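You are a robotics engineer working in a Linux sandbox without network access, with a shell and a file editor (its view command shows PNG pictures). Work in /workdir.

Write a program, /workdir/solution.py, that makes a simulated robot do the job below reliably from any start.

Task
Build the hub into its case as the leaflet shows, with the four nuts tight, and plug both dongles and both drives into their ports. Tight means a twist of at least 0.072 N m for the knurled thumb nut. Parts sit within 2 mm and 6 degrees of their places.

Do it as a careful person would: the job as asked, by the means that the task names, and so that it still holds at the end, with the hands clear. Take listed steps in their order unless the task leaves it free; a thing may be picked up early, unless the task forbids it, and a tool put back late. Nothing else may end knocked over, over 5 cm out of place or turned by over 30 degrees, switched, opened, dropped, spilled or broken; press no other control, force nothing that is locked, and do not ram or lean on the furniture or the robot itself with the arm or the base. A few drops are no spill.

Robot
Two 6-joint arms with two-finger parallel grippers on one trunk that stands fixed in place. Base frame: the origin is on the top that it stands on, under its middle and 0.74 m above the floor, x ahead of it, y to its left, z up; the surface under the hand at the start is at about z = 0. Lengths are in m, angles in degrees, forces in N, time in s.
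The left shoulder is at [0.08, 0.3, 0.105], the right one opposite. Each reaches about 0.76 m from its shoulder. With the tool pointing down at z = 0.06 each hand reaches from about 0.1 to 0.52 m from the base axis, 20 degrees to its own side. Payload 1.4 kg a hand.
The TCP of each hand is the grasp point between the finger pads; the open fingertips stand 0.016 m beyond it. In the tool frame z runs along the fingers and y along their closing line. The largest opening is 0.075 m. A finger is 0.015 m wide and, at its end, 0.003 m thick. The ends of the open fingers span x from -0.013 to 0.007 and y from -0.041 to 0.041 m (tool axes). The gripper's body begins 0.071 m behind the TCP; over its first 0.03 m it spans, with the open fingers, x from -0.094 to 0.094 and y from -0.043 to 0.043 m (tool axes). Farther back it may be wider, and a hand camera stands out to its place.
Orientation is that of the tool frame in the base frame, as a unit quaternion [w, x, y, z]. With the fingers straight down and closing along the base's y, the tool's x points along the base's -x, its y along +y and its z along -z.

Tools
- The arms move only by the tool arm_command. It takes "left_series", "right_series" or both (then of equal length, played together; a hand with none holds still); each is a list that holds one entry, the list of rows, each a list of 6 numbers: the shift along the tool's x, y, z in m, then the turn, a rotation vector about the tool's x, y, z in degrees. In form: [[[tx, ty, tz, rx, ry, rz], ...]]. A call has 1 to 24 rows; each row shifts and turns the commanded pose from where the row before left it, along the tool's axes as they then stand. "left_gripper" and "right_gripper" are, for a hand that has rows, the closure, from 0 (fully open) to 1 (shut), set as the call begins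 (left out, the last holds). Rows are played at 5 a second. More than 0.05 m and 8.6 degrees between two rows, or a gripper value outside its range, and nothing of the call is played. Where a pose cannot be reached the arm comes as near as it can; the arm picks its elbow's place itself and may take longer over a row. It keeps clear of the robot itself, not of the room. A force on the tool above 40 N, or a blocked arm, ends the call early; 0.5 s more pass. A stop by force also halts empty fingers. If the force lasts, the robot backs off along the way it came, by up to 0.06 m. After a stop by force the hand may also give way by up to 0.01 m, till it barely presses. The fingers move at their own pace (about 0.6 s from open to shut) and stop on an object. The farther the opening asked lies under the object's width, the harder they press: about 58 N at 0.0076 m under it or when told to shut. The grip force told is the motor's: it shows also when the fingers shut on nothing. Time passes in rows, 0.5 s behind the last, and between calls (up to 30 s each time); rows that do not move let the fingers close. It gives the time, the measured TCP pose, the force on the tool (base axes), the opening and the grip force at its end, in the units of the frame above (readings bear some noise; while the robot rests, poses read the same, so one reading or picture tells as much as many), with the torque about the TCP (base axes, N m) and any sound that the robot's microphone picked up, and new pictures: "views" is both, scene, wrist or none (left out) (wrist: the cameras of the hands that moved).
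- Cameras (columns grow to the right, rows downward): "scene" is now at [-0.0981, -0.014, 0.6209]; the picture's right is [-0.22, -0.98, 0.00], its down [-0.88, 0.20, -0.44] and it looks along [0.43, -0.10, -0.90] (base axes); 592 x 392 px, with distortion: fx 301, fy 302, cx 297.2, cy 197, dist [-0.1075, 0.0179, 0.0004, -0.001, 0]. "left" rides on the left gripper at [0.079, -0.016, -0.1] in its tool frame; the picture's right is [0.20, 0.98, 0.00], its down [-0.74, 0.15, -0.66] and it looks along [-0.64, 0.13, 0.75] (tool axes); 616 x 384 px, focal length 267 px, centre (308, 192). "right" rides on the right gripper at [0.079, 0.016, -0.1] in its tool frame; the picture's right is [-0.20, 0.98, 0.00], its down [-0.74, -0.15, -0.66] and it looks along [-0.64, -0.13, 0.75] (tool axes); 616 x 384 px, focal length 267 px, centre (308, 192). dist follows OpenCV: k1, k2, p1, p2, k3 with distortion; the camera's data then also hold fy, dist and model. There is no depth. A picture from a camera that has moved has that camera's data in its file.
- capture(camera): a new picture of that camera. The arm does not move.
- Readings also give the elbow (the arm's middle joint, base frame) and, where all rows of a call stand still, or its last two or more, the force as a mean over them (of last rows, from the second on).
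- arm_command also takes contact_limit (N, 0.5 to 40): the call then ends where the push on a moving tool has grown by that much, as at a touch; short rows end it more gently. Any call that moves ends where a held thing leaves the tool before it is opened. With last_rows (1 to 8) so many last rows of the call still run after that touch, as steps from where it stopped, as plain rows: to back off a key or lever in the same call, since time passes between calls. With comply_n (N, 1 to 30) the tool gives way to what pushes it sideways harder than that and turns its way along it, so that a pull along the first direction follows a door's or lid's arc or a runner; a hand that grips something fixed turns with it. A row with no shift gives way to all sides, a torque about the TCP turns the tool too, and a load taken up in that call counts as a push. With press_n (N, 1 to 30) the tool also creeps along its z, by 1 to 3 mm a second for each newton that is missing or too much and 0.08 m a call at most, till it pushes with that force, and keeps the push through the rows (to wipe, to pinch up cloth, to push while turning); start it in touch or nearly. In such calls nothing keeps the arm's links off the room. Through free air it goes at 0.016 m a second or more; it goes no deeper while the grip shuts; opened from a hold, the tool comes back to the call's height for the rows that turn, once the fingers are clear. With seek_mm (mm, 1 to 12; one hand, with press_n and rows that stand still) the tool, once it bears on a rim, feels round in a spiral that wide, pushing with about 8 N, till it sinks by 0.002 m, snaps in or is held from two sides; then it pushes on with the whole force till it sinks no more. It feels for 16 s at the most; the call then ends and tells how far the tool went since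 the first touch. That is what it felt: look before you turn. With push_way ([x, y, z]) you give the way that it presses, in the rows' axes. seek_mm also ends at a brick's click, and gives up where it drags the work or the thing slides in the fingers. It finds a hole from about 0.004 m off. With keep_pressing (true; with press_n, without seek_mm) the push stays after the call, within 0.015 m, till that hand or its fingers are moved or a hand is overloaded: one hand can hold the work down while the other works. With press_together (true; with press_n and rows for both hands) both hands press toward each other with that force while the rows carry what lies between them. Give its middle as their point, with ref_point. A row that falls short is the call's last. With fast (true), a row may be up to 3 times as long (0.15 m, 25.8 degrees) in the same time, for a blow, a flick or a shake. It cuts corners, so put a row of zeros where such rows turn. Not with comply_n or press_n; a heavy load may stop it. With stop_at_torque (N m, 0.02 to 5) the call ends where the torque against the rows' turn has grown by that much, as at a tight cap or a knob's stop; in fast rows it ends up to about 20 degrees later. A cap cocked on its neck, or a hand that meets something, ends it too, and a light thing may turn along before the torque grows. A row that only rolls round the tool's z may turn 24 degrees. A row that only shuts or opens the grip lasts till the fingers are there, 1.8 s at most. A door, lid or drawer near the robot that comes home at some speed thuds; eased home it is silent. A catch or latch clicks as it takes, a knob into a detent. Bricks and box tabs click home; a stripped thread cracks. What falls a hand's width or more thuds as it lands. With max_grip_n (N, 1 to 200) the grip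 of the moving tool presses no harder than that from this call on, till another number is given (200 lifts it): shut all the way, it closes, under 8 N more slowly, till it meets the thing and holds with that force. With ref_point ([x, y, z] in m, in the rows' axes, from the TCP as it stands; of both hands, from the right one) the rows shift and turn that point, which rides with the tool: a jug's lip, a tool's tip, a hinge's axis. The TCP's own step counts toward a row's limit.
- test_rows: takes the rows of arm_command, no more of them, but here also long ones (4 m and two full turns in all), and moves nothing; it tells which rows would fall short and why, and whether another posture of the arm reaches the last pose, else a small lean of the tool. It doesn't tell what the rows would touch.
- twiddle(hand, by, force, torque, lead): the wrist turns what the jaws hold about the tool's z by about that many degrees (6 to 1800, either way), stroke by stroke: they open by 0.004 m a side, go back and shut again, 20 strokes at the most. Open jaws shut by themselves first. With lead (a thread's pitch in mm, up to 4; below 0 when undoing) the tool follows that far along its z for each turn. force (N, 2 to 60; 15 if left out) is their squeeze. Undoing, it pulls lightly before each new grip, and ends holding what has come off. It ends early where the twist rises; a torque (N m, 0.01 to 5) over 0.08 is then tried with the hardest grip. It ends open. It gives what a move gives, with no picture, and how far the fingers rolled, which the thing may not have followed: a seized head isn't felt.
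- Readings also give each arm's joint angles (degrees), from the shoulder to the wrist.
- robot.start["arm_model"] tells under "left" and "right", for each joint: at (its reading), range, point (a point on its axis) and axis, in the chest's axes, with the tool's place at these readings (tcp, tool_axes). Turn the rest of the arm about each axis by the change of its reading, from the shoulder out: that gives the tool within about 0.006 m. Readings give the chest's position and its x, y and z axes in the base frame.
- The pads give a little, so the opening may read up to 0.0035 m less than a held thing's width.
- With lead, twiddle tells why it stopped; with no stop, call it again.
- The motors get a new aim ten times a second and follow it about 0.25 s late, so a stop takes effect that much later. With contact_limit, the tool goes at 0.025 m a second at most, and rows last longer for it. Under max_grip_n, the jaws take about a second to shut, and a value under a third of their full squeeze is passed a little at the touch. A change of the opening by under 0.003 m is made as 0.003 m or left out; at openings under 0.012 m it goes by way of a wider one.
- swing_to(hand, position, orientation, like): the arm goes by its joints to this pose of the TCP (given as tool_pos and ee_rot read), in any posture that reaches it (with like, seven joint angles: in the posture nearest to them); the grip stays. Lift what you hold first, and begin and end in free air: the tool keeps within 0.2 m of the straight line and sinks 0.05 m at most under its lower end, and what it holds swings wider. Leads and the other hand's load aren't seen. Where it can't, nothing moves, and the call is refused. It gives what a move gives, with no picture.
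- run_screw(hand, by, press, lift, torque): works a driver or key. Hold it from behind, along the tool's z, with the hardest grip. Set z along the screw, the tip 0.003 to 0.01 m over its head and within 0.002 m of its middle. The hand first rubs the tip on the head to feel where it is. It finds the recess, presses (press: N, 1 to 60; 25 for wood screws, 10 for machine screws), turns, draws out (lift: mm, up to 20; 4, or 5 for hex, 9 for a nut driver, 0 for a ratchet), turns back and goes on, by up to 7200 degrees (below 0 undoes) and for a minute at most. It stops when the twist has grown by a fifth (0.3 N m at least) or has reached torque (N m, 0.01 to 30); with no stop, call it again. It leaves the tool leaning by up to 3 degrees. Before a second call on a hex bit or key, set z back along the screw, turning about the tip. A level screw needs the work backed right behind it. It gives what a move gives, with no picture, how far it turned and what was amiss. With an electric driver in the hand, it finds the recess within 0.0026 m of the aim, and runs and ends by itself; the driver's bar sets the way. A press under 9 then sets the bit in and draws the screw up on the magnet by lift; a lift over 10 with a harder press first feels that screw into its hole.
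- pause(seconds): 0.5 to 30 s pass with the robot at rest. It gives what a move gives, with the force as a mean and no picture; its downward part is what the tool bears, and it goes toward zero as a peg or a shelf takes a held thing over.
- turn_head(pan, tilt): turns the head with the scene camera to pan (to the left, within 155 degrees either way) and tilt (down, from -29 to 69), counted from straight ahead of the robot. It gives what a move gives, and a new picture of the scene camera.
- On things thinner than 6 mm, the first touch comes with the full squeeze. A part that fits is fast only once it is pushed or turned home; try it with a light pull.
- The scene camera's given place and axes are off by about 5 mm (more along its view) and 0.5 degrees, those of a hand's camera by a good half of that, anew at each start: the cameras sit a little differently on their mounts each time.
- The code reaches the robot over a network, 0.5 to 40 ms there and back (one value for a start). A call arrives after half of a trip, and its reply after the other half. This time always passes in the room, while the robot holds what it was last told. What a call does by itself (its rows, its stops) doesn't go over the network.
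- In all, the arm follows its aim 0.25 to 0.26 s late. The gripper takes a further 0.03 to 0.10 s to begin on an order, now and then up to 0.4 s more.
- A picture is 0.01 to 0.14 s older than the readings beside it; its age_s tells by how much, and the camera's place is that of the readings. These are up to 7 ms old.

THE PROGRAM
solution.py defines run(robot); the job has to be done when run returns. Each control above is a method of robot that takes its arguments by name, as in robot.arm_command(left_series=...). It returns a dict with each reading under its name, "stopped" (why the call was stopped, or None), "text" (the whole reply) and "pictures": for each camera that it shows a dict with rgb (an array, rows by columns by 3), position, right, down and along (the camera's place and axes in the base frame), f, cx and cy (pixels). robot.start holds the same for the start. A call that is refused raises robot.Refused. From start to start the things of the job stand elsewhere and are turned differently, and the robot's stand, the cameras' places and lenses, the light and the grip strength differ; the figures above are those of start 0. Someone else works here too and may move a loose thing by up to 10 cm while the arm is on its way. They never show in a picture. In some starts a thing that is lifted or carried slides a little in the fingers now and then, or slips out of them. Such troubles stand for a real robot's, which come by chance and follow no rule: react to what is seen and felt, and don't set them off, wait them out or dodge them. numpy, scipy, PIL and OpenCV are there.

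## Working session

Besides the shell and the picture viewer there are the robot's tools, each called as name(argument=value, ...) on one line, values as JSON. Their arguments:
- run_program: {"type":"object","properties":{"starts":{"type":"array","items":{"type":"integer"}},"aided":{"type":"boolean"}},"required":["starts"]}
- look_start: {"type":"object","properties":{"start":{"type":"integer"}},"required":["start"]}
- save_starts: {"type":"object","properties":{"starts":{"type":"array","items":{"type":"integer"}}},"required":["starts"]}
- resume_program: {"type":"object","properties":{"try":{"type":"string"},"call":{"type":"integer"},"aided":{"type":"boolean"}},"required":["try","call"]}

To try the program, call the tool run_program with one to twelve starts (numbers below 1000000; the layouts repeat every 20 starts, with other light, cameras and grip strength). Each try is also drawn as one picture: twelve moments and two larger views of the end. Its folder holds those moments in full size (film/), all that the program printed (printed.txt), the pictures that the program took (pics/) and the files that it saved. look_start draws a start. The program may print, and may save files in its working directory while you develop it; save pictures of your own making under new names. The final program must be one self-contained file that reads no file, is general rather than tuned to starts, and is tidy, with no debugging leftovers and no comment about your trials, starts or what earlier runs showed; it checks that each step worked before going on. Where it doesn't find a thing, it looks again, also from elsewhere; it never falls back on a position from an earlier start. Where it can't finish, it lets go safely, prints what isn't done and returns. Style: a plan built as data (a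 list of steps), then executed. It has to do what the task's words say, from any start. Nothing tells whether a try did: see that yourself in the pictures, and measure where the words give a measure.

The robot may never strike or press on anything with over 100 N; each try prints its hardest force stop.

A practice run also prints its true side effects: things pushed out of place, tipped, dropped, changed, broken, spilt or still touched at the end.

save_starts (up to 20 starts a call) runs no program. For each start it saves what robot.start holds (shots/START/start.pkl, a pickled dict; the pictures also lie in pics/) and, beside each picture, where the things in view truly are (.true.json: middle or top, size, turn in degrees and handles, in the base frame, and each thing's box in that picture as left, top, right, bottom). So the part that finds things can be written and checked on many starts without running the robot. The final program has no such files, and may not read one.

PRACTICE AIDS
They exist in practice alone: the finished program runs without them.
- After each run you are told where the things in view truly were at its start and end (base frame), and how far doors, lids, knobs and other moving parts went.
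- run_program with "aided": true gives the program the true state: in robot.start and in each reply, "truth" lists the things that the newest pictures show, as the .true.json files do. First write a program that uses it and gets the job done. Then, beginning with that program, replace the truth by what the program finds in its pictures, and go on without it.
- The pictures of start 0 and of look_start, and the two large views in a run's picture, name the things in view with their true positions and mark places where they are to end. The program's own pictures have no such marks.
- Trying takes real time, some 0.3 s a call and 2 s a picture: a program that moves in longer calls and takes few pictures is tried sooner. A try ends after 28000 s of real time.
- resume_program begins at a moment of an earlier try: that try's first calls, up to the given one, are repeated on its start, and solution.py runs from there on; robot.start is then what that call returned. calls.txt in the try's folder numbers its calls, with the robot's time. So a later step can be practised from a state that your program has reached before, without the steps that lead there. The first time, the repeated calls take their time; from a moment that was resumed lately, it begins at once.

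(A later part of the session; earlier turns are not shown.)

```bash
cd /workdir; wc -l src/*.py dev/*.py; cat src/00_head.py src/10_solids.py src/20_kit.py
```

```text
    90 src/00_head.py
    72 src/10_solids.py
    98 src/20_kit.py
   237 src/30_view.py
   279 src/40_arm.py
   155 src/50_bench.py
   154 src/60_moves.py
    20 src/65_find.py
   201 src/70_skills.py
    24 src/90_run.py
    39 dev/armfit.py
    43 dev/ba.py
    72 dev/base.py
    19 dev/bias.py
     7 dev/calls.py
    20 dev/crops.py
     4 dev/fake.py
   103 dev/harness.py
    12 dev/held.py
    44 dev/kin.py
    39 dev/kitfit.py
    30 dev/lib.py
    15 dev/rec.py
    12 dev/sheet.py
    11 dev/v.py
    32 dev/x_push.py
    25 dev/x_selfcol.py
    14 dev/x_stiff.py
    23 dev/x_survey.py
    22 dev/x_truthfind.py
  1916 total
import copy
import itertools

import cv2
import numpy as np
from scipy.spatial import ConvexHull
from scipy.spatial.transform import Rotation

# Lengths are in mm and angles in degrees, except in the calls to the robot. The world frame lies on the
# table under the middle of the kit's board, with x away from the robot, y to the left and z up.


class Trouble(Exception):
    """A step did not go as planned."""


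# ---------------------------------------------------------------- poses

UP = np.array([0.0, 0.0, 1.0])
SIGNS = (-1, 1)


def frame(rot=np.eye(3), pos=(0, 0, 0)):
    """A pose as a 4 x 4 matrix; like most helpers here it also works on stacks."""
    pose = np.zeros(np.broadcast_shapes(np.shape(rot)[:-2], np.shape(pos)[:-1]) + (4, 4))
    pose[..., :3, :3], pose[..., :3, 3], pose[..., 3, 3] = rot, pos, 1
    return pose


def triple(x, y, z):
    return np.stack(np.broadcast_arrays(x, y, z), -1).astype(float)


def turn(vector):
    vector = np.array(vector, float)
    return Rotation.from_rotvec(vector.reshape(-1, 3), degrees=True).as_matrix().reshape(vector.shape + (3,))


def shift(x=0.0, y=0.0, z=0.0):
    return frame(pos=triple(x, y, z))


def spin(x=0.0, y=0.0, z=0.0):
    return frame(turn(triple(x, y, z)))


def inv(pose):
    back = np.swapaxes(pose[..., :3, :3], -1, -2)
    return frame(back, -(back @ pose[..., :3, 3:])[..., 0])


def apply(pose, points):
    """The points as the pose places them (for a stack of poses: one set for each)."""
    points = np.asarray(points, float)
    return points @ np.swapaxes(pose[..., :3, :3], -1, -2) + (pose[..., :3, 3] if points.ndim == 1 else pose[..., None, :3, 3])


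def twist(change):
    """The pose for three shifts and a rotation vector."""
    change = np.asarray(change, float)
    return frame(turn(change[..., 3:]), change[..., :3])


def twist_of(pose):
    return np.concatenate([pose[..., :3, 3], Rotation.from_matrix(pose[..., :3, :3]).as_rotvec(degrees=True)], -1)


def unit(vector):
    return vector / (np.linalg.norm(vector, axis=-1, keepdims=True) + 1e-12)


def heading(vector):
    return np.degrees(np.arctan2(vector[..., 1], vector[..., 0]))


def angle_about(axis, first, second):
    """The turn about the axis that brings the first vector nearest to the second."""
    level = (first * second).sum(-1) - (first * axis).sum(-1) * (second * axis).sum(-1)
    return np.degrees(np.arctan2((np.cross(first, second) * axis).sum(-1), level))


def lean_of(pose):
    return np.degrees(np.arccos(np.clip(pose[..., 2, 2], -1, 1)))


def grid(*values):
    """Every combination of the values, as one flat array for each."""
    return [column.ravel() for column in np.meshgrid(*values, indexing='ij')]


# ---------------------------------------------------------------- shapes


class Solid:
    """A convex piece of one colour. A piece that is not `sharp` only hides others and takes up room."""

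    def __init__(self, points, colour, top=None, bottom=None, sharp=True):
        points = np.asarray(points, float)
        hull = ConvexHull(points)
        planes, face = np.unique(np.round(hull.equations, 6) + 0.0, axis=0, return_inverse=True)
        self.points, self.planes, self.sharp = points[hull.vertices], planes, sharp
        self.colours = np.tile(np.array(colour, float), (len(planes), 1))
        for way, paint in ((1, top), (-1, bottom)):
            if paint is not None:
                self.colours[way * planes[:, 2] > 0.99] = paint
        edges = np.array([(*np.delete(hull.simplices[i], k), face[i], face[j])
                          for i, beside in enumerate(hull.neighbors) for k, j in enumerate(beside) if face[i] < face[j]])
        self.ends, self.sides = points[edges[:, :2]], edges[:, 2:]
        self.painted = np.any(self.colours[self.sides[:, 0]] != self.colours[self.sides[:, 1]], axis=1)

    def cast(self, origin, rays):
        """Depth at which each ray enters (inf for a miss), and the colour there."""
        height = self.planes[:, :3] @ origin + self.planes[:, 3]
        slope = rays @ self.planes[:, :3].T
        slope[slope == 0] = 1e-12
        depth = -height / slope
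        enter = np.where(slope < 0, depth, -np.inf)
        face, near = enter.argmax(1), enter.max(1)
        far = np.where(slope > 0, depth, np.inf).min(1)
        return np.where((near < far) & (near > 0), near, np.inf), self.colours[face]

    def moved(self, pose):
        other = copy.copy(self)
        other.points, other.ends, other.planes = apply(pose, self.points), apply(pose, self.ends), self.planes @ inv(pose)
        return other

    def dotted(self, spacing):
        """Points along all edges."""
        points = np.vstack([np.linspace(a, b, int(np.linalg.norm(b - a) / spacing) + 2) for a, b in self.ends])
        return points[np.unique(np.round(points / spacing * 2), axis=0, return_index=True)[1]]


def prism(outline, low, high, colour, **style):
    return Solid([(x, y, z) for x, y in outline for z in (low, high)], colour, **style)


def box(xs, ys, zs, colour, **style):
    return Solid(list(itertools.product(xs, ys, zs)), colour, **style)


def soft_box(xs, ys, zs, radius, colour):
    """A box whose edges are rounded off."""
    corners, middle = np.array(list(itertools.product(xs, ys, zs)), float), np.mean([xs, ys, zs], 1)
    return Solid([corner + np.sign(middle - corner) * 0.62 * radius * inset for corner in corners for inset in 1 - np.eye(3)], colour)


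def ring(radius, x=0.0, y=0.0, count=24):
    angles = np.arange(count) * 2 * np.pi / count
    return np.c_[x + radius * np.cos(angles), y + radius * np.sin(angles)]


def rounded(half, radius):
    return np.vstack([ring(radius, x, y, 16) for x, y in itertools.product((radius - half, half - radius), repeat=2)])


class Body:
    """Solids that move together, with their pose in the world or, if `held`, in the tool frame."""

    def __init__(self, solids, pose=np.eye(4), held=False):
        self.solids, self.pose, self.held = solids, pose, held


# ---------------------------------------------------------------- the kit

GREEN, WOOD, TABLE, WHITE = (88, 128, 100), (140, 105, 65), (165, 155, 138), (165, 165, 158)
BLACK, AMBER, STEEL, GLASS = (44, 44, 48), (185, 125, 25), (160, 160, 160), (78, 112, 132)
RED, BLUE, BRASS, IVORY = (165, 42, 36), (30, 60, 140), (170, 130, 45), (225, 222, 205)
QUADRANTS = list(itertools.product(SIGNS, SIGNS))
BOARD = np.array([150.0, 220.0])    # half its size
MAT = 10.2                          # height of its top
CASE = shift(-10, 0, 31.5)          # the middle of the case bottom's top face, in its nest
POSTS = [(23.4 * a, 23.4 * b) for a, b in QUADRANTS]
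POST_TIP = 28.5                     # over the case bottom


class Kind:
    """A sort of part: its shape about the point where it is gripped, and how it may be gripped.

    `widths` are its sizes along the axes on which the fingers may close. The fingertips go `depth` under that point,
    and the jaws are told to close to `squeeze` under its width. `shaded` is how it looks between them. `rests` are
    the leans of its z axis at which it stays.
    """

    def __init__(self, name, solids, widths, depth, squeeze, shaded=None, rests=(0,)):
        self.name, self.solids, self.widths, self.shaded = name, solids, widths, shaded or solids
        self.depth, self.squeeze, self.rests = depth, squeeze, np.array(rests)
        self.points = np.vstack([solid.dotted(5) for solid in solids] + [solid.points for solid in solids])
        self.heights = -apply(spin(x=rests), self.points)[..., 2].min(1)
        self.is_round, self.flips = len(rests) > 1, len(rests) == 2


def tube(name, length, sections, side, top, depth, squeeze, rests):
    """A round part with a bore, from sections of (radius, bottom, top)."""
    def solids(top):
        return ([prism(ring(radius), low, high, side, top=top, bottom=top) for radius, low, high in sections]
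                + [prism(ring(1.5, count=12), -length / 2 - 0.05, length / 2 + 0.05, np.multiply(top, 0.35))])
    return Kind(name, solids(top), {0: 2 * sections[0][0], 2: length}, depth, squeeze, solids(np.multiply(top, 0.45)), rests)


def plug(name, length, width, colour):
    """A USB plug along x, gripped 8 mm from its rear end."""
    front = length - 8
    solids = [soft_box((-8, front), (-width / 2, width / 2), (-3.5, 3.5), 1.5, colour),
              box((front, front + 12), (-6, 6), (2.05, 2.25), STEEL),
              box((front, front + 11.9), (-5.9, 5.9), (-2.25, 2.05), STEEL, sharp=False)]
    kind = Kind(name, solids, {1: width}, 3.5, 9)
    kind.front = front
    return kind


SHORT = tube('short spacer', 8, [(3.75, -4, 4)], (125, 32, 28), RED, 2.0, 2.8, (0, 90))
LONG = tube('long spacer', 12, [(3.75, -6, 6)], (140, 143, 125), IVORY, 0.0, 2.8, (0, 90))
NUT = tube('nut', 9, [(6, -1.5, 4.5), (4, -4.5, -1.5)], (120, 95, 28), BRASS, 2.0, 4, (0, 56.3, 90, 180))
HUB = Kind('hub', [prism(rounded(27, 2.5), -0.8, 0.8, AMBER), box((-27, -18), (-4, 4), (0.8, 4.8), AMBER, top=STEEL, sharp=False),
                   box((-20, 20), (-12, 12), (0.8, 6), AMBER, sharp=False)]
           + [box((11.85 * a - 6.8, 11.85 * a + 6.8), (13 * b, 27 * b), (0.8, 6.5), AMBER, top=STEEL) for a, b in QUADRANTS],
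           {0: 54, 1: 54}, 4.5, 4)
COVER = Kind('cover', [prism(rounded(29, 3), -1.5, 1.5, GLASS)], {0: 58, 1: 58}, 4.5, 4)
DONGLE = plug('dongle', 20, 14.8, BLACK)
RED_DRIVE = plug('red drive', 44, 15.9, RED)
BLUE_DRIVE = plug('blue drive', 44, 15.9, BLUE)

# The parts for which the board has a stand, and how they lie there.
STANDS = ([(SHORT, shift(-115, y, 19)) for y in (-141, -105, 105, 141)]
          + [(HUB, shift(0, 135, 24.8)), (COVER, shift(0, -135, 25.5))]
          + [(kind, shift(82 - kind.front, y, 22.5))
             for kind, y in ((DONGLE, 110), (DONGLE, -110), (BLUE_DRIVE, 155), (RED_DRIVE, -155))])


class Part(Body):
    def __init__(self, kind, pose):
        super().__init__(kind.solids, pose)
        self.kind = kind

    def set_pose(self, pose, held):
        self.pose, self.held, self.solids = pose, held, self.kind.shaded if held else self.kind.solids


def make_board():
    """The board with its nest, pegs and stands."""
    slab = [(a * (BOARD[0] - inset), b * (BOARD[1] - inset), z) for a, b in QUADRANTS for inset, z in ((2.5, MAT - 0.05), (0, 7), (0, 0))]
    solids = [box((-147.5, 147.5), (-217.4, 217.4), (MAT - 0.05, MAT), GREEN), Solid(slab, WOOD, sharp=False),
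              box((-45.8, 25.8), (-35.8, 35.8), (MAT, 25.9), WHITE),
              box((-16.7, 16.7), (118.3, 151.7), (MAT, 24), WHITE), box((-16.7, 16.7), (-151, -119), (MAT, 24), WHITE)]
    for a, b in QUADRANTS:
        solids.append(box((-10 + 18.3 * a, -10 + 35.8 * a), (31.6 * b, 35.8 * b), (25.9, 29.8), WHITE))
        solids.append(box((-10 + 31.6 * a, -10 + 35.8 * a), (18.3 * b, 31.3 * b), (25.9, 29.8), WHITE))
        for x in (-115, -72):
            solids.append(prism(ring(3.3, x, b * (123 + 18 * a), 16), MAT, 15, WHITE))
    for b in SIGNS:
        solids += [box((x, 80.8), (b * y - 4.9, b * y + 4.9), (MAT, 19), WHITE) for x, y in ((39.2, 155), (63.4, 110))]
    return Body(solids)


def make_case():
    posts = [Solid([(*point, z) for radius, z in ((1.5, 0), (1.5, POST_TIP - 2), (0.5, POST_TIP)) for point in ring(radius, x, y, 12)],
                   (130, 135, 130), sharp=False) for x, y in POSTS]
    return Body([prism(rounded(31, 3), -5.5, 0, BLACK)] + posts, CASE)
```

```bash
cd /workdir; cat src/30_view.py src/40_arm.py
```

```text
# ---------------------------------------------------------------- pictures


def tone(rgb):
    """Log brightness and two log colour ratios: their differences do not depend on the light."""
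    logs = np.log(np.asarray(rgb, np.float32) + 12)
    return np.stack([logs.mean(-1), logs[..., 0] - logs[..., 1], logs[..., 2] - logs[..., 1]], -1)


GAMMA = 2.0
TONE_TRUST = 1 / np.array([0.3, 0.12, 0.12]) ** 2


class Outline:
    """Points on the visible edges of bodies, each with the change of tone expected across it."""

    def __init__(self, owner, points, along, contrast, side):
        self.owner, self.points, self.along, self.contrast, self.side = owner, points, along, contrast, side

    def pick(self, keep):
        return Outline(*(field[keep] for field in (self.owner, self.points, self.along, self.contrast, self.side)))


class View:
    """One picture, with the camera's pose in the world and (for a hand camera) on its tool."""

    def __init__(self, picture, pose=None, mount=None):
        self.rgb = np.asarray(picture['rgb'], np.float32)
        self.size = np.array(self.rgb.shape[1::-1])
        self.focal = np.array([picture['f'], picture.get('fy', picture['f'])])
        self.centre = np.array([picture['cx'], picture['cy']]) - 0.5
        if np.any(picture.get('dist', 0)):
            lens = np.array([[self.focal[0], 0, self.centre[0]], [0, self.focal[1], self.centre[1]], [0, 0, 1]])
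            self.rgb = cv2.undistort(self.rgb, lens, np.array(picture['dist'], float))
        axes = Rotation.from_matrix(np.c_[picture['right'], picture['down'], picture['along']]).as_matrix()
        self.given = frame(axes, 1000 * np.array(picture['position']))
        self.pose = self.given if pose is None else pose
        self.mount, self.placed = mount, False

    def relative(self, body):
        return inv(self.mount if body.held else self.pose) @ body.pose

    def pixels(self, points):
        return points[..., :2] / np.maximum(points[..., 2:], 1e-3) * self.focal + self.centre

    def rays(self, pixels):
        return np.concatenate([(pixels - self.centre) / self.focal, np.ones(pixels.shape[:-1] + (1,))], -1)

    def on_level(self, pixels, height):
        """Where the pixels' rays meet a level plane."""
        rays = self.rays(pixels) @ self.pose[:3, :3].T
        return self.pose[:3, 3] + rays * (height - self.pose[2, 3]) / np.minimum(rays[..., 2:], -1e-6)

    def inside(self, pixels, margin=0):
        return np.all((pixels >= margin) & (pixels <= self.size - 1 - margin), axis=-1)

    def sample(self, pixels, image=None):
        pixels = pixels.astype(np.float32)
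        image = self.rgb if image is None else image
        return cv2.remap(image, pixels[..., 0], pixels[..., 1], cv2.INTER_LINEAR, borderMode=cv2.BORDER_REPLICATE)

    def cast(self, bodies, pixels):
        """Depth, colour and index of the body that the model shows at each pixel."""
        depth, colour, owner = np.full(len(pixels), np.inf), np.zeros((len(pixels), 3)), np.full(len(pixels), -1)
        rays, (u, v) = self.rays(pixels), pixels.T.copy()
        for index, body in enumerate(bodies):
            pose = self.relative(body)
            origin = inv(pose)[:3, 3]
            for solid in body.solids:
                corners = apply(pose, solid.points)
                if corners[:, 2].max() < 1:
                    continue
                near = np.arange(len(pixels))
                if corners[:, 2].min() > 1:
                    spots = self.pixels(corners)
                    (left, top), (right, bottom) = spots.min(0), spots.max(0)
                    near = np.flatnonzero((u >= left) & (u <= right) & (v >= top) & (v <= bottom))
                if len(near):
                    found, paint = solid.cast(origin, rays[near] @ pose[:3, :3])
                    nearer = found < depth[near]
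                    near = near[nearer]
                    depth[near], colour[near], owner[near] = found[nearer], paint[nearer], index
        return depth, colour, owner

    def outline(self, bodies, wanted, spacing=3.0, gap=2.0):
        """The edges of the `wanted` bodies that should show clearly, given all `bodies`."""
        parts = []
        for index, body in enumerate(bodies):
            if body not in wanted:
                continue
            pose = self.relative(body)
            origin = inv(pose)[:3, 3]
            ends = []
            for solid in body.solids:
                if solid.sharp:
                    front = (solid.planes[:, :3] @ origin + solid.planes[:, 3] > 0)[solid.sides]
                    ends.append(solid.ends[(front[:, 0] != front[:, 1]) | (front.all(1) & solid.painted)])
            if not ends:
                continue
            ends = np.concatenate(ends)
            along = ends[:, 1] - ends[:, 0]
            cuts = np.ceil(np.linalg.norm(along, axis=1) / 12).astype(int)
            edge = np.repeat(np.arange(len(ends)), cuts)
            along = along[edge] / cuts[edge, None]
            first = ends[edge, 0] + along * (np.arange(len(edge)) - (np.cumsum(cuts) - cuts)[edge])[:, None]
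            a, b = apply(pose, first), apply(pose, first + along)
            length = np.linalg.norm(self.pixels(a) - self.pixels(b), axis=1)
            length *= (np.minimum(a[:, 2], b[:, 2]) > 15) & self.inside(self.pixels((a + b) / 2), -40)
            total = np.cumsum(length)
            marks = np.arange(spacing / 2, total[-1], spacing)
            edge = np.searchsorted(total, marks)
            points = first[edge] + along[edge] * (1 - (total[edge] - marks) / length[edge])[:, None]
            parts.append((np.full(len(edge), index), points, unit(along[edge])))
        if not parts:
            parts = [(np.zeros(0, int), np.zeros((0, 3)), np.zeros((0, 3)))]
        owner, points, along = (np.concatenate(field) for field in zip(*parts))
        line = Outline(owner, points, along, np.zeros((len(owner), 3)), np.ones(len(owner)))
        spots, normals, placed = self.place(bodies, line)
        offsets = np.array([-gap, -0.3, 0.3, gap])
        probes = spots[:, None] + offsets[:, None] * normals[:, None]
        depth, colour, _ = self.cast(bodies, probes.reshape(-1, 2))
        depth, colour = depth.reshape(-1, 4) - placed[:, 2:], colour.reshape(-1, 4, 3)
        line.contrast = tone(colour[:, 2]) - tone(colour[:, 1])
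        line.side = np.where(np.abs(depth[:, 1]) < np.abs(depth[:, 2]), 1.0, -1.0)
        seen = (depth[:, 1:3].min(1) > -1.5) & (np.abs(depth[:, 1:3]).min(1) < 2.5) & np.isfinite(depth).all(1)
        clean = np.all((colour[:, 0] == colour[:, 1]) & (colour[:, 2] == colour[:, 3]), axis=1)
        return line.pick(seen & clean & (line.contrast ** 2 @ TONE_TRUST > 2) & self.inside(spots, 3))

    def place(self, bodies, line):
        """Where the outline's points fall in the picture, the normals there, and the points in camera axes."""
        poses = np.array([self.relative(body) for body in bodies])[line.owner]
        points = np.einsum('nij,nj->ni', poses[:, :3, :3], line.points) + poses[:, :3, 3]
        spots = self.pixels(points)
        tangent = unit(self.pixels(points + 0.1 * np.einsum('nij,nj->ni', poses[:, :3, :3], line.along)) - spots)
        return spots, tangent[:, ::-1] * (1, -1), points

    def edges(self, spots, normals, contrast, reach):
        """How far along each normal the expected edge lies, and how clear it is (0 to 1)."""
        if not len(spots):
            return np.zeros(0), np.zeros(0)
        steps = np.arange(-reach - 3, reach + 3.01, 0.5)
        probes = spots[:, None] + steps[:, None] * normals[:, None]
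        aside = (normals[:, ::-1] * (0.7, -0.7))[:, None]
        profile = (self.sample(probes - aside) + self.sample(probes + aside)) / 2
        tones = tone(profile)
        change = tones[:, 8:-4] - tones[:, 4:-8]
        match = np.einsum('nsk,nk->ns', change, contrast * TONE_TRUST) / (contrast ** 2 @ TONE_TRUST)[:, None]
        peak = np.zeros(match.shape, bool)
        peak[:, 1:-1] = (match[:, 1:-1] >= match[:, :-2]) & (match[:, 1:-1] > match[:, 2:])
        merit = np.clip(match, 0, 0.6) * peak * np.exp(-0.5 * (steps[6:-6] / reach) ** 2)
        best, rows = merit.argmax(1), np.arange(len(spots))
        window = np.maximum(profile[rows[:, None], best[:, None] + np.arange(2, 11)], 0) ** GAMMA
        slope = np.einsum('nsk,nk->ns', np.diff(window, axis=1), window[:, -2] - window[:, 1])
        slope = np.maximum(slope - 0.2 * slope.max(1, keepdims=True), 0) + 1e-9
        offset = steps[best + 6] + slope @ np.arange(-1.75, 2, 0.5) / slope.sum(1)
        clear = np.clip(match[rows, best] * peak[rows, best] / 0.3 - 0.4, 0, 1)
        return offset, clear * self.inside(spots + offset[:, None] * normals, 2)

    def agreement(self, spots, normals, contrast, blur):
        """How well the picture shows the expected edges at spots (trials by points), up to 1 for each."""
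        tones = tone(cv2.GaussianBlur(self.rgb, (0, 0), blur))
        change = self.sample(spots + 1.7 * blur * normals, tones) - self.sample(spots - 1.7 * blur * normals, tones)
        match = np.einsum('tnk,nk->tn', change, contrast * TONE_TRUST) / (contrast ** 2 @ TONE_TRUST)
        return np.clip(match / 0.6, -0.3, 1) * self.inside(spots, 2)


class Fit:
    """Moves the view or bodies until the outlines of the `wanted` bodies lie on the edges in the picture.

    `free` maps each thing that may move to how far it may be off: six deviations along and about its own
    axes, or several mixtures of these as columns. `values` holds the moves found, in units of these deviations.
    """

    def __init__(self, view, bodies, wanted, free, reaches=(3, 2, 1.5), search=(), spacing=3.0, gap=1.5):
        self.view, self.bodies, self.wanted, self.gap = view, bodies, wanted, gap
        self.poses = {thing: thing.pose for thing in free}
        self.roots = [spread if np.ndim(spread) == 2 else np.diag(spread)[:, np.flatnonzero(spread)] for spread in free.values()]
        self.values = np.zeros(sum(root.shape[1] for root in self.roots))
        if search:
            self.search(search)
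        for reach in reaches:
            self.refine(reach, spacing)

    def put(self, values):
        first = 0
        for (thing, pose), root in zip(self.poses.items(), self.roots):
            thing.pose = pose @ twist(root @ values[first:first + root.shape[1]])
            first += root.shape[1]

    def undo(self):
        self.put(0 * self.values)

    def linearise(self, spacing):
        """The outline, its spots and normals in the picture, and how the spots move with the values."""
        line = self.view.outline(self.bodies, self.wanted, spacing, self.gap)
        spots, normals, _ = self.view.place(self.bodies, line)
        slopes = np.zeros((len(self.values),) + spots.shape)
        for k, nudge in enumerate(0.01 * np.eye(len(self.values))):
            self.put(self.values + nudge)
            slopes[k] = (self.view.place(self.bodies, line)[0] - spots) / 0.01
        self.put(self.values)
        return line, spots, normals, slopes

    def search(self, blurs, trials=3000):
        """Tries many values, ever closer round the best ones, on ever sharper pictures."""
        line, spots, normals, slopes = self.linearise(2.0)
        if not len(spots):
            return
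        some = slice(None, None, len(spots) // 150 + 1)
        spots, normals, contrast, slopes = spots[some], normals[some], line.contrast[some], slopes[:, some]
        effect, ways = np.linalg.eigh(np.einsum('ank,bnk->ab', slopes, slopes) / len(spots))
        dice, best, stride = np.random.default_rng(0), np.zeros((1, len(effect))), np.full(len(effect), 1.3)
        for blur in blurs:
            tried = best[dice.integers(len(best), size=trials)] + (dice.normal(size=(trials, len(effect))) * stride) @ ways.T
            tried = np.vstack([best, tried])
            score = self.view.agreement(spots + np.tensordot(tried, slopes, 1), normals, contrast, blur).mean(1)
            best = tried[np.argsort(0.004 * (tried ** 2).sum(1) - score)[:12]]
            stride = np.minimum(0.5, 0.6 * blur / np.sqrt(np.abs(effect) + 1e-9))
        self.values = best[0]
        self.put(self.values)

    def refine(self, reach, spacing):
        line, spots, normals, slopes = self.linearise(spacing)
        offset, clear = self.view.edges(spots, normals, line.contrast, reach)
        slopes = np.einsum('ank,nk->na', slopes, normals)
        step = np.zeros(len(self.values))
        for scale in np.geomspace(reach, max(reach / 4, 0.45), 6):
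            weight = clear / (1 + ((offset - slopes @ step) / scale) ** 2) ** 2 / 0.5 ** 2 * spacing / 3
            information = (slopes.T * weight) @ slopes + np.eye(len(step))
            step = np.linalg.solve(information, (slopes.T * weight) @ offset - self.values)
        self.values, self.covariance = self.values + step, np.linalg.inv(information)
        self.put(self.values)
        self.owner, self.good = line.owner, (np.abs(offset - slopes @ step) < 0.8) & (clear > 0.3)
        self.share = self.good.sum() / (len(self.good) + 3)


# ---------------------------------------------------------------- the arms

FINGER = np.array([[5.51, -0.05, 14.74], [5.84, 2.75, 15.34], [-5.05, 0, 14.92], [-4, 2, 13.5], [7.37, 0.04, 0.27],
                   [6.07, 7.63, -12.47], [-27.69, 0.68, -9.97], [-23.23, 1.76, -9.16], [-17.54, 0, 1.23],
                   [7.09, 2.94, -48.03], [6.24, 23.02, -49.59], [-62.79, 2.95, -49.22], [-62, 10, -50]])
TIP = np.array([0, 0, 15.2])        # the point between the fingertips
OPEN = 75.0
LEEWAY = 1.5                        # kept from the joints' limits
FINGERS = {s: [Solid(FINGER[:9] * (1, s, 1), BLACK), Solid(FINGER[[4, 5, 6, 7, 9, 10, 11, 12]] * (1, s, 1), BLACK),
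               box((-60, 9), (-12 * s, 28 * s), (-80, -46), BLACK, sharp=False)] for s in SIGNS}
FINGER_POINTS = np.vstack([FINGERS[1][0].dotted(2), FINGERS[1][1].dotted(5)])
PALM_POINTS = np.vstack([triple(*grid(np.linspace(-94, 94, 20), np.linspace(-43, 43, 10), -71)),
                         triple(*grid((-94, 104), np.linspace(-43, 43, 6), (-85, -100, -125))),
                         [(x, y, z) for x, y in ring(60, count=12) for z in (-130, -165, -200)]])
BULGES = np.array([(-30, 0, -80, 147), (60, 0, -100, 109), (-60, 0, 20, 147)])     # points on the hand, and the room they need


def fingers(width):
    return [Body(FINGERS[s], shift(y=s * width / 2), held=True) for s in SIGNS]


def hand_points(width):
    """Points on the hand in the tool frame, to check where it has room."""
    finger = FINGER_POINTS + (0, width / 2, 0)
    return np.vstack([finger, finger * (1, -1, 1), PALM_POINTS])


def attitude(yaw, tilt):
    """The tool's turn with level jaws: its camera looks along `yaw`, and its fingers lean that way by `tilt`."""
    return spin(z=yaw) @ spin(y=180 - np.asarray(tilt))


class Chain:
    """An arm's six joints as the robot describes them, in its base frame."""

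    def __init__(self, start, side):
        model, chest = start['arm_model'][side], np.array(start['chest position'])
        self.real = np.flatnonzero(np.any(model['axis'], axis=1))
        self.at, self.range, points, axes = (np.array(model[key], float)[self.real] for key in ('at', 'range', 'point', 'axis'))
        self.points, self.axes = 1000 * (points + chest), unit(axes)
        self.tool = frame(Rotation.from_matrix(np.transpose(model['tool_axes'])).as_matrix(), 1000 * (model['tcp'] + chest))
        self.wrist = self.points[5] + self.axes[5] * ((self.points[4] - self.points[5]) @ self.axes[5])
        self.screws = np.zeros((6, 4, 4))
        self.screws[:, :3, :3] = np.cross(np.eye(3), self.axes[:, None])
        self.screws[:, :3, 3] = np.cross(self.points, self.axes)

    def joint(self, index, change):
        change, screw = np.radians(change)[..., None, None], self.screws[index]
        return np.eye(4) + np.sin(change) * screw + (1 - np.cos(change)) * (screw @ screw)

    def links(self, joints):
        return list(itertools.accumulate((self.joint(k, joints[..., k] - self.at[k]) for k in range(6)), np.matmul))

    def pose(self, joints):
        return self.links(joints)[5] @ self.tool

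    def solve(self, poses):
        """The joint angles for tool poses, elbow up. Beyond its reach the elbow's angle runs out of range."""
        (foot, shoulder, elbow, cuff), (upright, across, _, _, side, roll) = self.points[:4], self.axes
        moved = poses @ inv(self.tool)
        swing = angle_about(upright, self.wrist - foot, apply(moved, self.wrist) - foot)
        moved = self.joint(0, -swing) @ moved
        pointing = moved[..., :3, :3] @ roll
        way = np.sign(across @ np.cross(side, roll))
        wave = way * np.degrees(np.arcsin(np.clip(pointing @ across, -1, 1)) - np.arcsin(roll @ across))
        waved = self.joint(4, wave)[..., :3, :3]
        pitch = angle_about(across, waved @ roll, pointing)
        pitched = self.joint(3, pitch)[..., :3, :3]
        rolled = angle_about(roll, side, np.swapaxes(pitched @ waved, -1, -2) @ moved[..., :3, :3] @ side)
        span = apply(moved, self.wrist) - pitched @ (self.wrist - cuff) - shoulder
        upper, fore = elbow - shoulder, cuff - elbow
        cosine = ((span ** 2).sum(-1) - upper @ upper - fore @ fore) / (2 * np.sqrt((upper @ upper) * (fore @ fore)))
        bend = np.degrees(np.arccos(np.clip(cosine, -1, 1))) - angle_about(across, upper, fore)
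        lift = angle_about(across, upper + self.joint(2, bend)[..., :3, :3] @ fore, span)
        return self.at + np.stack([swing, lift, bend - 100 * np.maximum(cosine - 1, 0), pitch - lift - bend, wave, rolled], -1)

    def torques(self, joints, force):
        """The torques (N m) on the joints from the arm's own weight, and from a force on the fingertips."""
        links = self.links(joints)
        points = np.array([apply(link, point) for link, point in zip(links, self.points)])
        axes = np.array([link[:3, :3] @ axis for link, axis in zip(links, self.axes)])
        centres = np.vstack([(points[:4] + points[1:5]) / 2, points[5], apply(links[5] @ self.tool, (10, 0, -95))])
        carried = np.triu(np.tile((0, 1.5, 1.0, 0.47, 0.4, 0.75), (6, 1)))
        levers = np.array([carried @ centres - carried.sum(1)[:, None] * points, apply(links[5] @ self.tool, TIP) - points])
        return (np.cross(levers, np.array([-9.81 * UP, force])[:, None]) * axes).sum(-1) / 1000


class Arm:
    """An arm whose true pose is kept from its readings and from errors that are learnt from its pictures."""

    # The errors: pose of the foot, joint offsets, sag for each N m, pose of the tool, and passing joint errors.
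    FOOT, OFFSET, SAG, TOOL, PASSING = slice(0, 6), slice(6, 12), slice(12, 18), slice(18, 24), slice(24, 30)
    USUAL = np.r_[0, 0, 0, 0, -0.8, 0, np.zeros(6), 0, 0.05, 0, 0.45, 0.6, 0, np.zeros(12)]
    SPREAD = np.r_[12, 12, 6, 0.6, 0.6, 1, 1, 1.2, 1, 3, 2.5, 4, 0, 0.05, 0.08, 0.15, 0.2, 0,
                   0.7, 0.7, 0.7, 0.2, 0.2, 0.2, 0.06, 0.03, 0.03, 0.05, 0.05, 0.05]
    PLAY = np.array([0.12, 0, 0, 0, 0.05, 0.04])
    GIVE = np.degrees(1 / np.array([80, 80, 80, 10, 10, 10]))   # of each joint's motor, for each N m
    PICTURE_NOISE = np.diag([0.15, 0.15, 0.15, 0.05, 0.05, 0.05]) ** 2

    def __init__(self, robot, side, base):
        self.robot, self.side, self.base = robot, side, base
        self.chain = Chain(robot.start, side)
        self.errors, self.doubt = self.USUAL.copy(), np.diag(self.SPREAD ** 2)
        self.joints, self.slack, self.load, self.parked = self.chain.at, np.zeros(6), None, False
        self.take(robot.start)
        self.restart()
        self.mount = inv(self.read) @ View(robot.start['pictures'][side]).given

    def take(self, reply):
        w, x, y, z = reply[f'{self.side}_ee_rot']
        self.read = frame(Rotation.from_quat([x, y, z, w]).as_matrix(), 1000 * np.array(reply[f'{self.side}_tool_pos']))
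        self.width = 1000 * reply[f'{self.side}_grip_width']
        self.force, self.torque = (self.base[:3, :3] @ reply[f'{self.side}_wrist_{name}'] for name in ('force', 'torque'))
        joints = self.chain.solve(self.read)
        change, self.joints = joints - self.joints, joints
        self.slack = np.clip(self.slack - change, -self.PLAY, self.PLAY)
        kept = np.ones(len(self.errors))
        kept[self.PASSING] = np.exp(-np.abs(change) / 0.5)
        self.errors = self.errors * kept
        self.doubt = self.doubt * np.outer(kept, kept) + np.diag((1 - kept ** 2) * self.SPREAD ** 2)
        return reply

    def torques(self, joints):
        return self.chain.torques(joints, -self.push @ self.base[:3, :3])

    def misreading(self, joints, errors):
        """The true pose is the first of these poses, times the read one, times the second."""
        bent = joints + self.slack + errors[..., self.OFFSET] + errors[..., self.PASSING] + errors[..., self.SAG] * self.torques(joints).sum(0)
        foot = frame(pos=self.chain.points[0])
        return (self.base @ foot @ twist(errors[..., self.FOOT]) @ inv(foot),
                inv(self.chain.pose(joints)) @ self.chain.pose(bent) @ twist(errors[..., self.TOOL]))

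    @property
    def pose(self):
        before, after = self.misreading(self.joints, self.errors)
        return before @ self.read @ after

    @property
    def foot(self):
        return apply(self.base, self.chain.points[0])

    def command_for(self, pose):
        """What to ask of the robot so that the tool comes to this pose and exerts its `push` there."""
        joints = self.joints_for(pose)
        for _ in range(2):
            before, after = self.misreading(joints, self.errors)
            reading = inv(before) @ pose @ inv(after)
            joints = self.chain.solve(reading)
        return self.chain.pose(joints - self.GIVE * self.torques(joints)[1])

    def joints_for(self, poses):
        before, _ = self.misreading(self.joints, self.errors)
        bent = self.errors[self.OFFSET] + self.errors[self.SAG] * self.torques(self.joints).sum(0)
        return self.chain.solve(inv(before) @ poses @ inv(twist(self.errors[self.TOOL]))) - bent

    def between(self, goal, shares):
        """Poses on the way to the goal: the fingertips go straight, and the hand turns as the joints would turn it."""
        ends = np.array([self.pose, goal])
        first, last = self.joints_for(ends)
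        turned = self.chain.pose(first + np.outer(shares, last - first))
        fixes = twist_of(inv(self.base @ turned[[0, -1]]) @ ends)
        turned = self.base @ turned @ twist(fixes[0] + np.outer(shares, fixes[1] - fixes[0]))
        first, last = apply(ends, TIP)
        return frame(turned[:, :3, :3], first + np.outer(shares, last - first)) @ frame(pos=-TIP)

    def eased(self, poses):
        """The poses, leant outward about the fingertips as far as the arm needs to reach them."""
        poses, tips = poses.copy(), apply(poses, TIP)
        step = frame(turn(1.5 * unit(np.cross(tips - self.foot, UP))), tips) @ frame(pos=-tips)
        for _ in range(40):
            short = self.leeway(poses)[:, 2:4].min(1) < LEEWAY
            if not short.any():
                break
            poses[short] = step[short] @ poses[short]
        return poses

    def leeway(self, poses):
        """How far each joint stays from its limits at these poses and, last, the hand from the arm's own shoulder."""
        joints = self.joints_for(poses)
        limits = np.minimum(joints - self.chain.range[:, 0] - (0, 0, 12, 0, 8, 0), self.chain.range[:, 1] - joints - (0, 0, 15, 0, 8, 0))
        away = apply(poses, BULGES[:, :3]) - self.foot
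        away[..., 2] = np.maximum(away[..., 2] - 36, 0)
        return np.c_[limits, (np.linalg.norm(away, axis=-1) - BULGES[:, 3]).min(-1) / 2]

    def camera_spread(self):
        """How far the camera may be off (the root of its covariance), and how the errors go with that."""
        before, after = self.misreading(self.joints, self.errors + 0.01 * np.eye(len(self.errors)))
        slopes = twist_of(inv(self.pose @ self.mount) @ before @ self.read @ after @ self.mount) / 0.01
        spread = np.linalg.cholesky(slopes.T @ self.doubt @ slopes + self.PICTURE_NOISE)
        return spread, self.doubt @ slopes @ np.linalg.inv(spread).T

    def learn(self, fit):
        """Takes in a fit in which this arm's view was the first free thing."""
        gain = self.camera_spread()[1]
        self.errors = self.errors + gain @ fit.values[:6]
        self.doubt = self.doubt - gain @ (np.eye(6) - fit.covariance[:6, :6]) @ gain.T

    def unsettle(self, distance, strained=False):
        """Allows for the board having slid that far, and for the arm being bent by a push."""
        self.doubt[self.FOOT, self.FOOT] += np.diag([distance, distance, 0, 0, 0, distance / 5]) ** 2
        self.doubt[self.PASSING, self.PASSING] += strained * np.diag([0.15, 0.15, 0.15, 0.4, 0.4, 0.4]) ** 2

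    def capture(self):
        return View(self.robot.capture(camera=self.side)['pictures'][self.side], self.pose @ self.mount, self.mount)

    def find_mount(self):
        """Finds where the camera sits on the hand from the outlines of the fingers at three openings."""
        backdrop = Body([box((-900, 100), (-900, 900), (60, 61), TABLE, sharp=False)])
        spread = (2, 2, 4, 0.2, 0.2, 0.2)
        for width, reaches in ((OPEN, (14, 9, 5, 3, 2)), (12, (4, 3, 2)), (40, (3, 2))):
            self.grip(width)
            view, pair = self.capture(), [Body(finger.solids, finger.pose) for finger in fingers(self.width)]
            view.pose = self.mount
            fit = Fit(view, pair + [backdrop], pair, {view: spread}, reaches, gap=2)
            self.mount, spread = view.pose, fit.roots[0] @ np.linalg.cholesky(fit.covariance)

    def play(self, rows, width=None, **options):
        request = {f'{self.side}_series': [(np.reshape(rows, (-1, 6)) * (0.001, 0.001, 0.001, 1, 1, 1)).tolist()]}
        if width is not None:
            request[f'{self.side}_gripper'] = float(np.clip(1 - width / OPEN, 0, 1))
        reply = self.take(self.robot.arm_command(**request, **options))
        if self.load and reply[f'{self.side}_finger_force'] < 4:
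            self.restart()
            raise Trouble(f'the {self.load.kind.name} has slipped out of the fingers')
        return reply

    def rows_through(self, poses, pace):
        """Rows through the poses, in the steps of 0.1 mm that the robot takes."""
        rows = []
        for pose in poses:
            wanted = self.command_for(frame(pos=self.trim) @ pose)
            change = twist_of(inv(self.command) @ wanted)
            for left in range(int(max(np.linalg.norm(change[:3]) / pace, np.linalg.norm(change[3:]) / 8)) + 1, 0, -1):
                rows.append(np.round(twist_of(inv(self.command) @ wanted) / left, 1))
                self.command = self.command @ twist(rows[-1])
        return rows

    def restart(self):
        """Counts further moves from where the hand is."""
        self.command, self.trim, self.push = self.read, np.zeros(3), np.zeros(3)

    def follow(self, poses, pace=25.0, **options):
        """Moves through the poses, by `pace` in a row at most; tells whether all rows were played."""
        rows = self.rows_through(poses, pace)
        for first in range(0, len(rows), 24):
            reply = self.play(rows[first:first + 24], **options)
            if reply['stopped'] or any('reach' in key or 'would meet' in key for key in reply):
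                self.restart()
                return False
        return True

    def miss(self, goal):
        """How far the fingertips are from where the goal puts them."""
        return apply(goal, TIP) - apply(self.pose, TIP)

    def approach(self, goal, back, across=0.45, tries=4):
        """Comes to the goal from `back` till it ends in line with it: coming the same way, the joints lag the same."""
        way = unit(back)
        for gain in (0.9, 0.7, 0.5, 0.5, 0.5)[:tries]:
            self.follow([frame(pos=back) @ goal] * 2 + [goal] * 2, pace=2.5)
            miss = self.miss(goal)
            along = miss @ way
            if np.linalg.norm(miss - along * way) < across and abs(along) < 2:
                return
            self.trim = self.trim + gain * (miss - np.clip(along, -0.8, 0.8) * way)

    def settle(self, goal, within=0.7):
        """Goes to a pose nearby and shakes the friction out of the joints, so that the hand does not jump later."""
        for _ in range(3):
            self.follow([goal, *shift(z=[2.6, -2.2, 1.8, -1.4, 1, -0.6, 0.3, 0]) @ goal], pace=5)
            miss = self.miss(goal)
            self.trim = self.trim + 0.8 * miss
            if np.linalg.norm(miss) < within:
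                return

    def grip(self, width):
        self.play(np.zeros(6), width)
```

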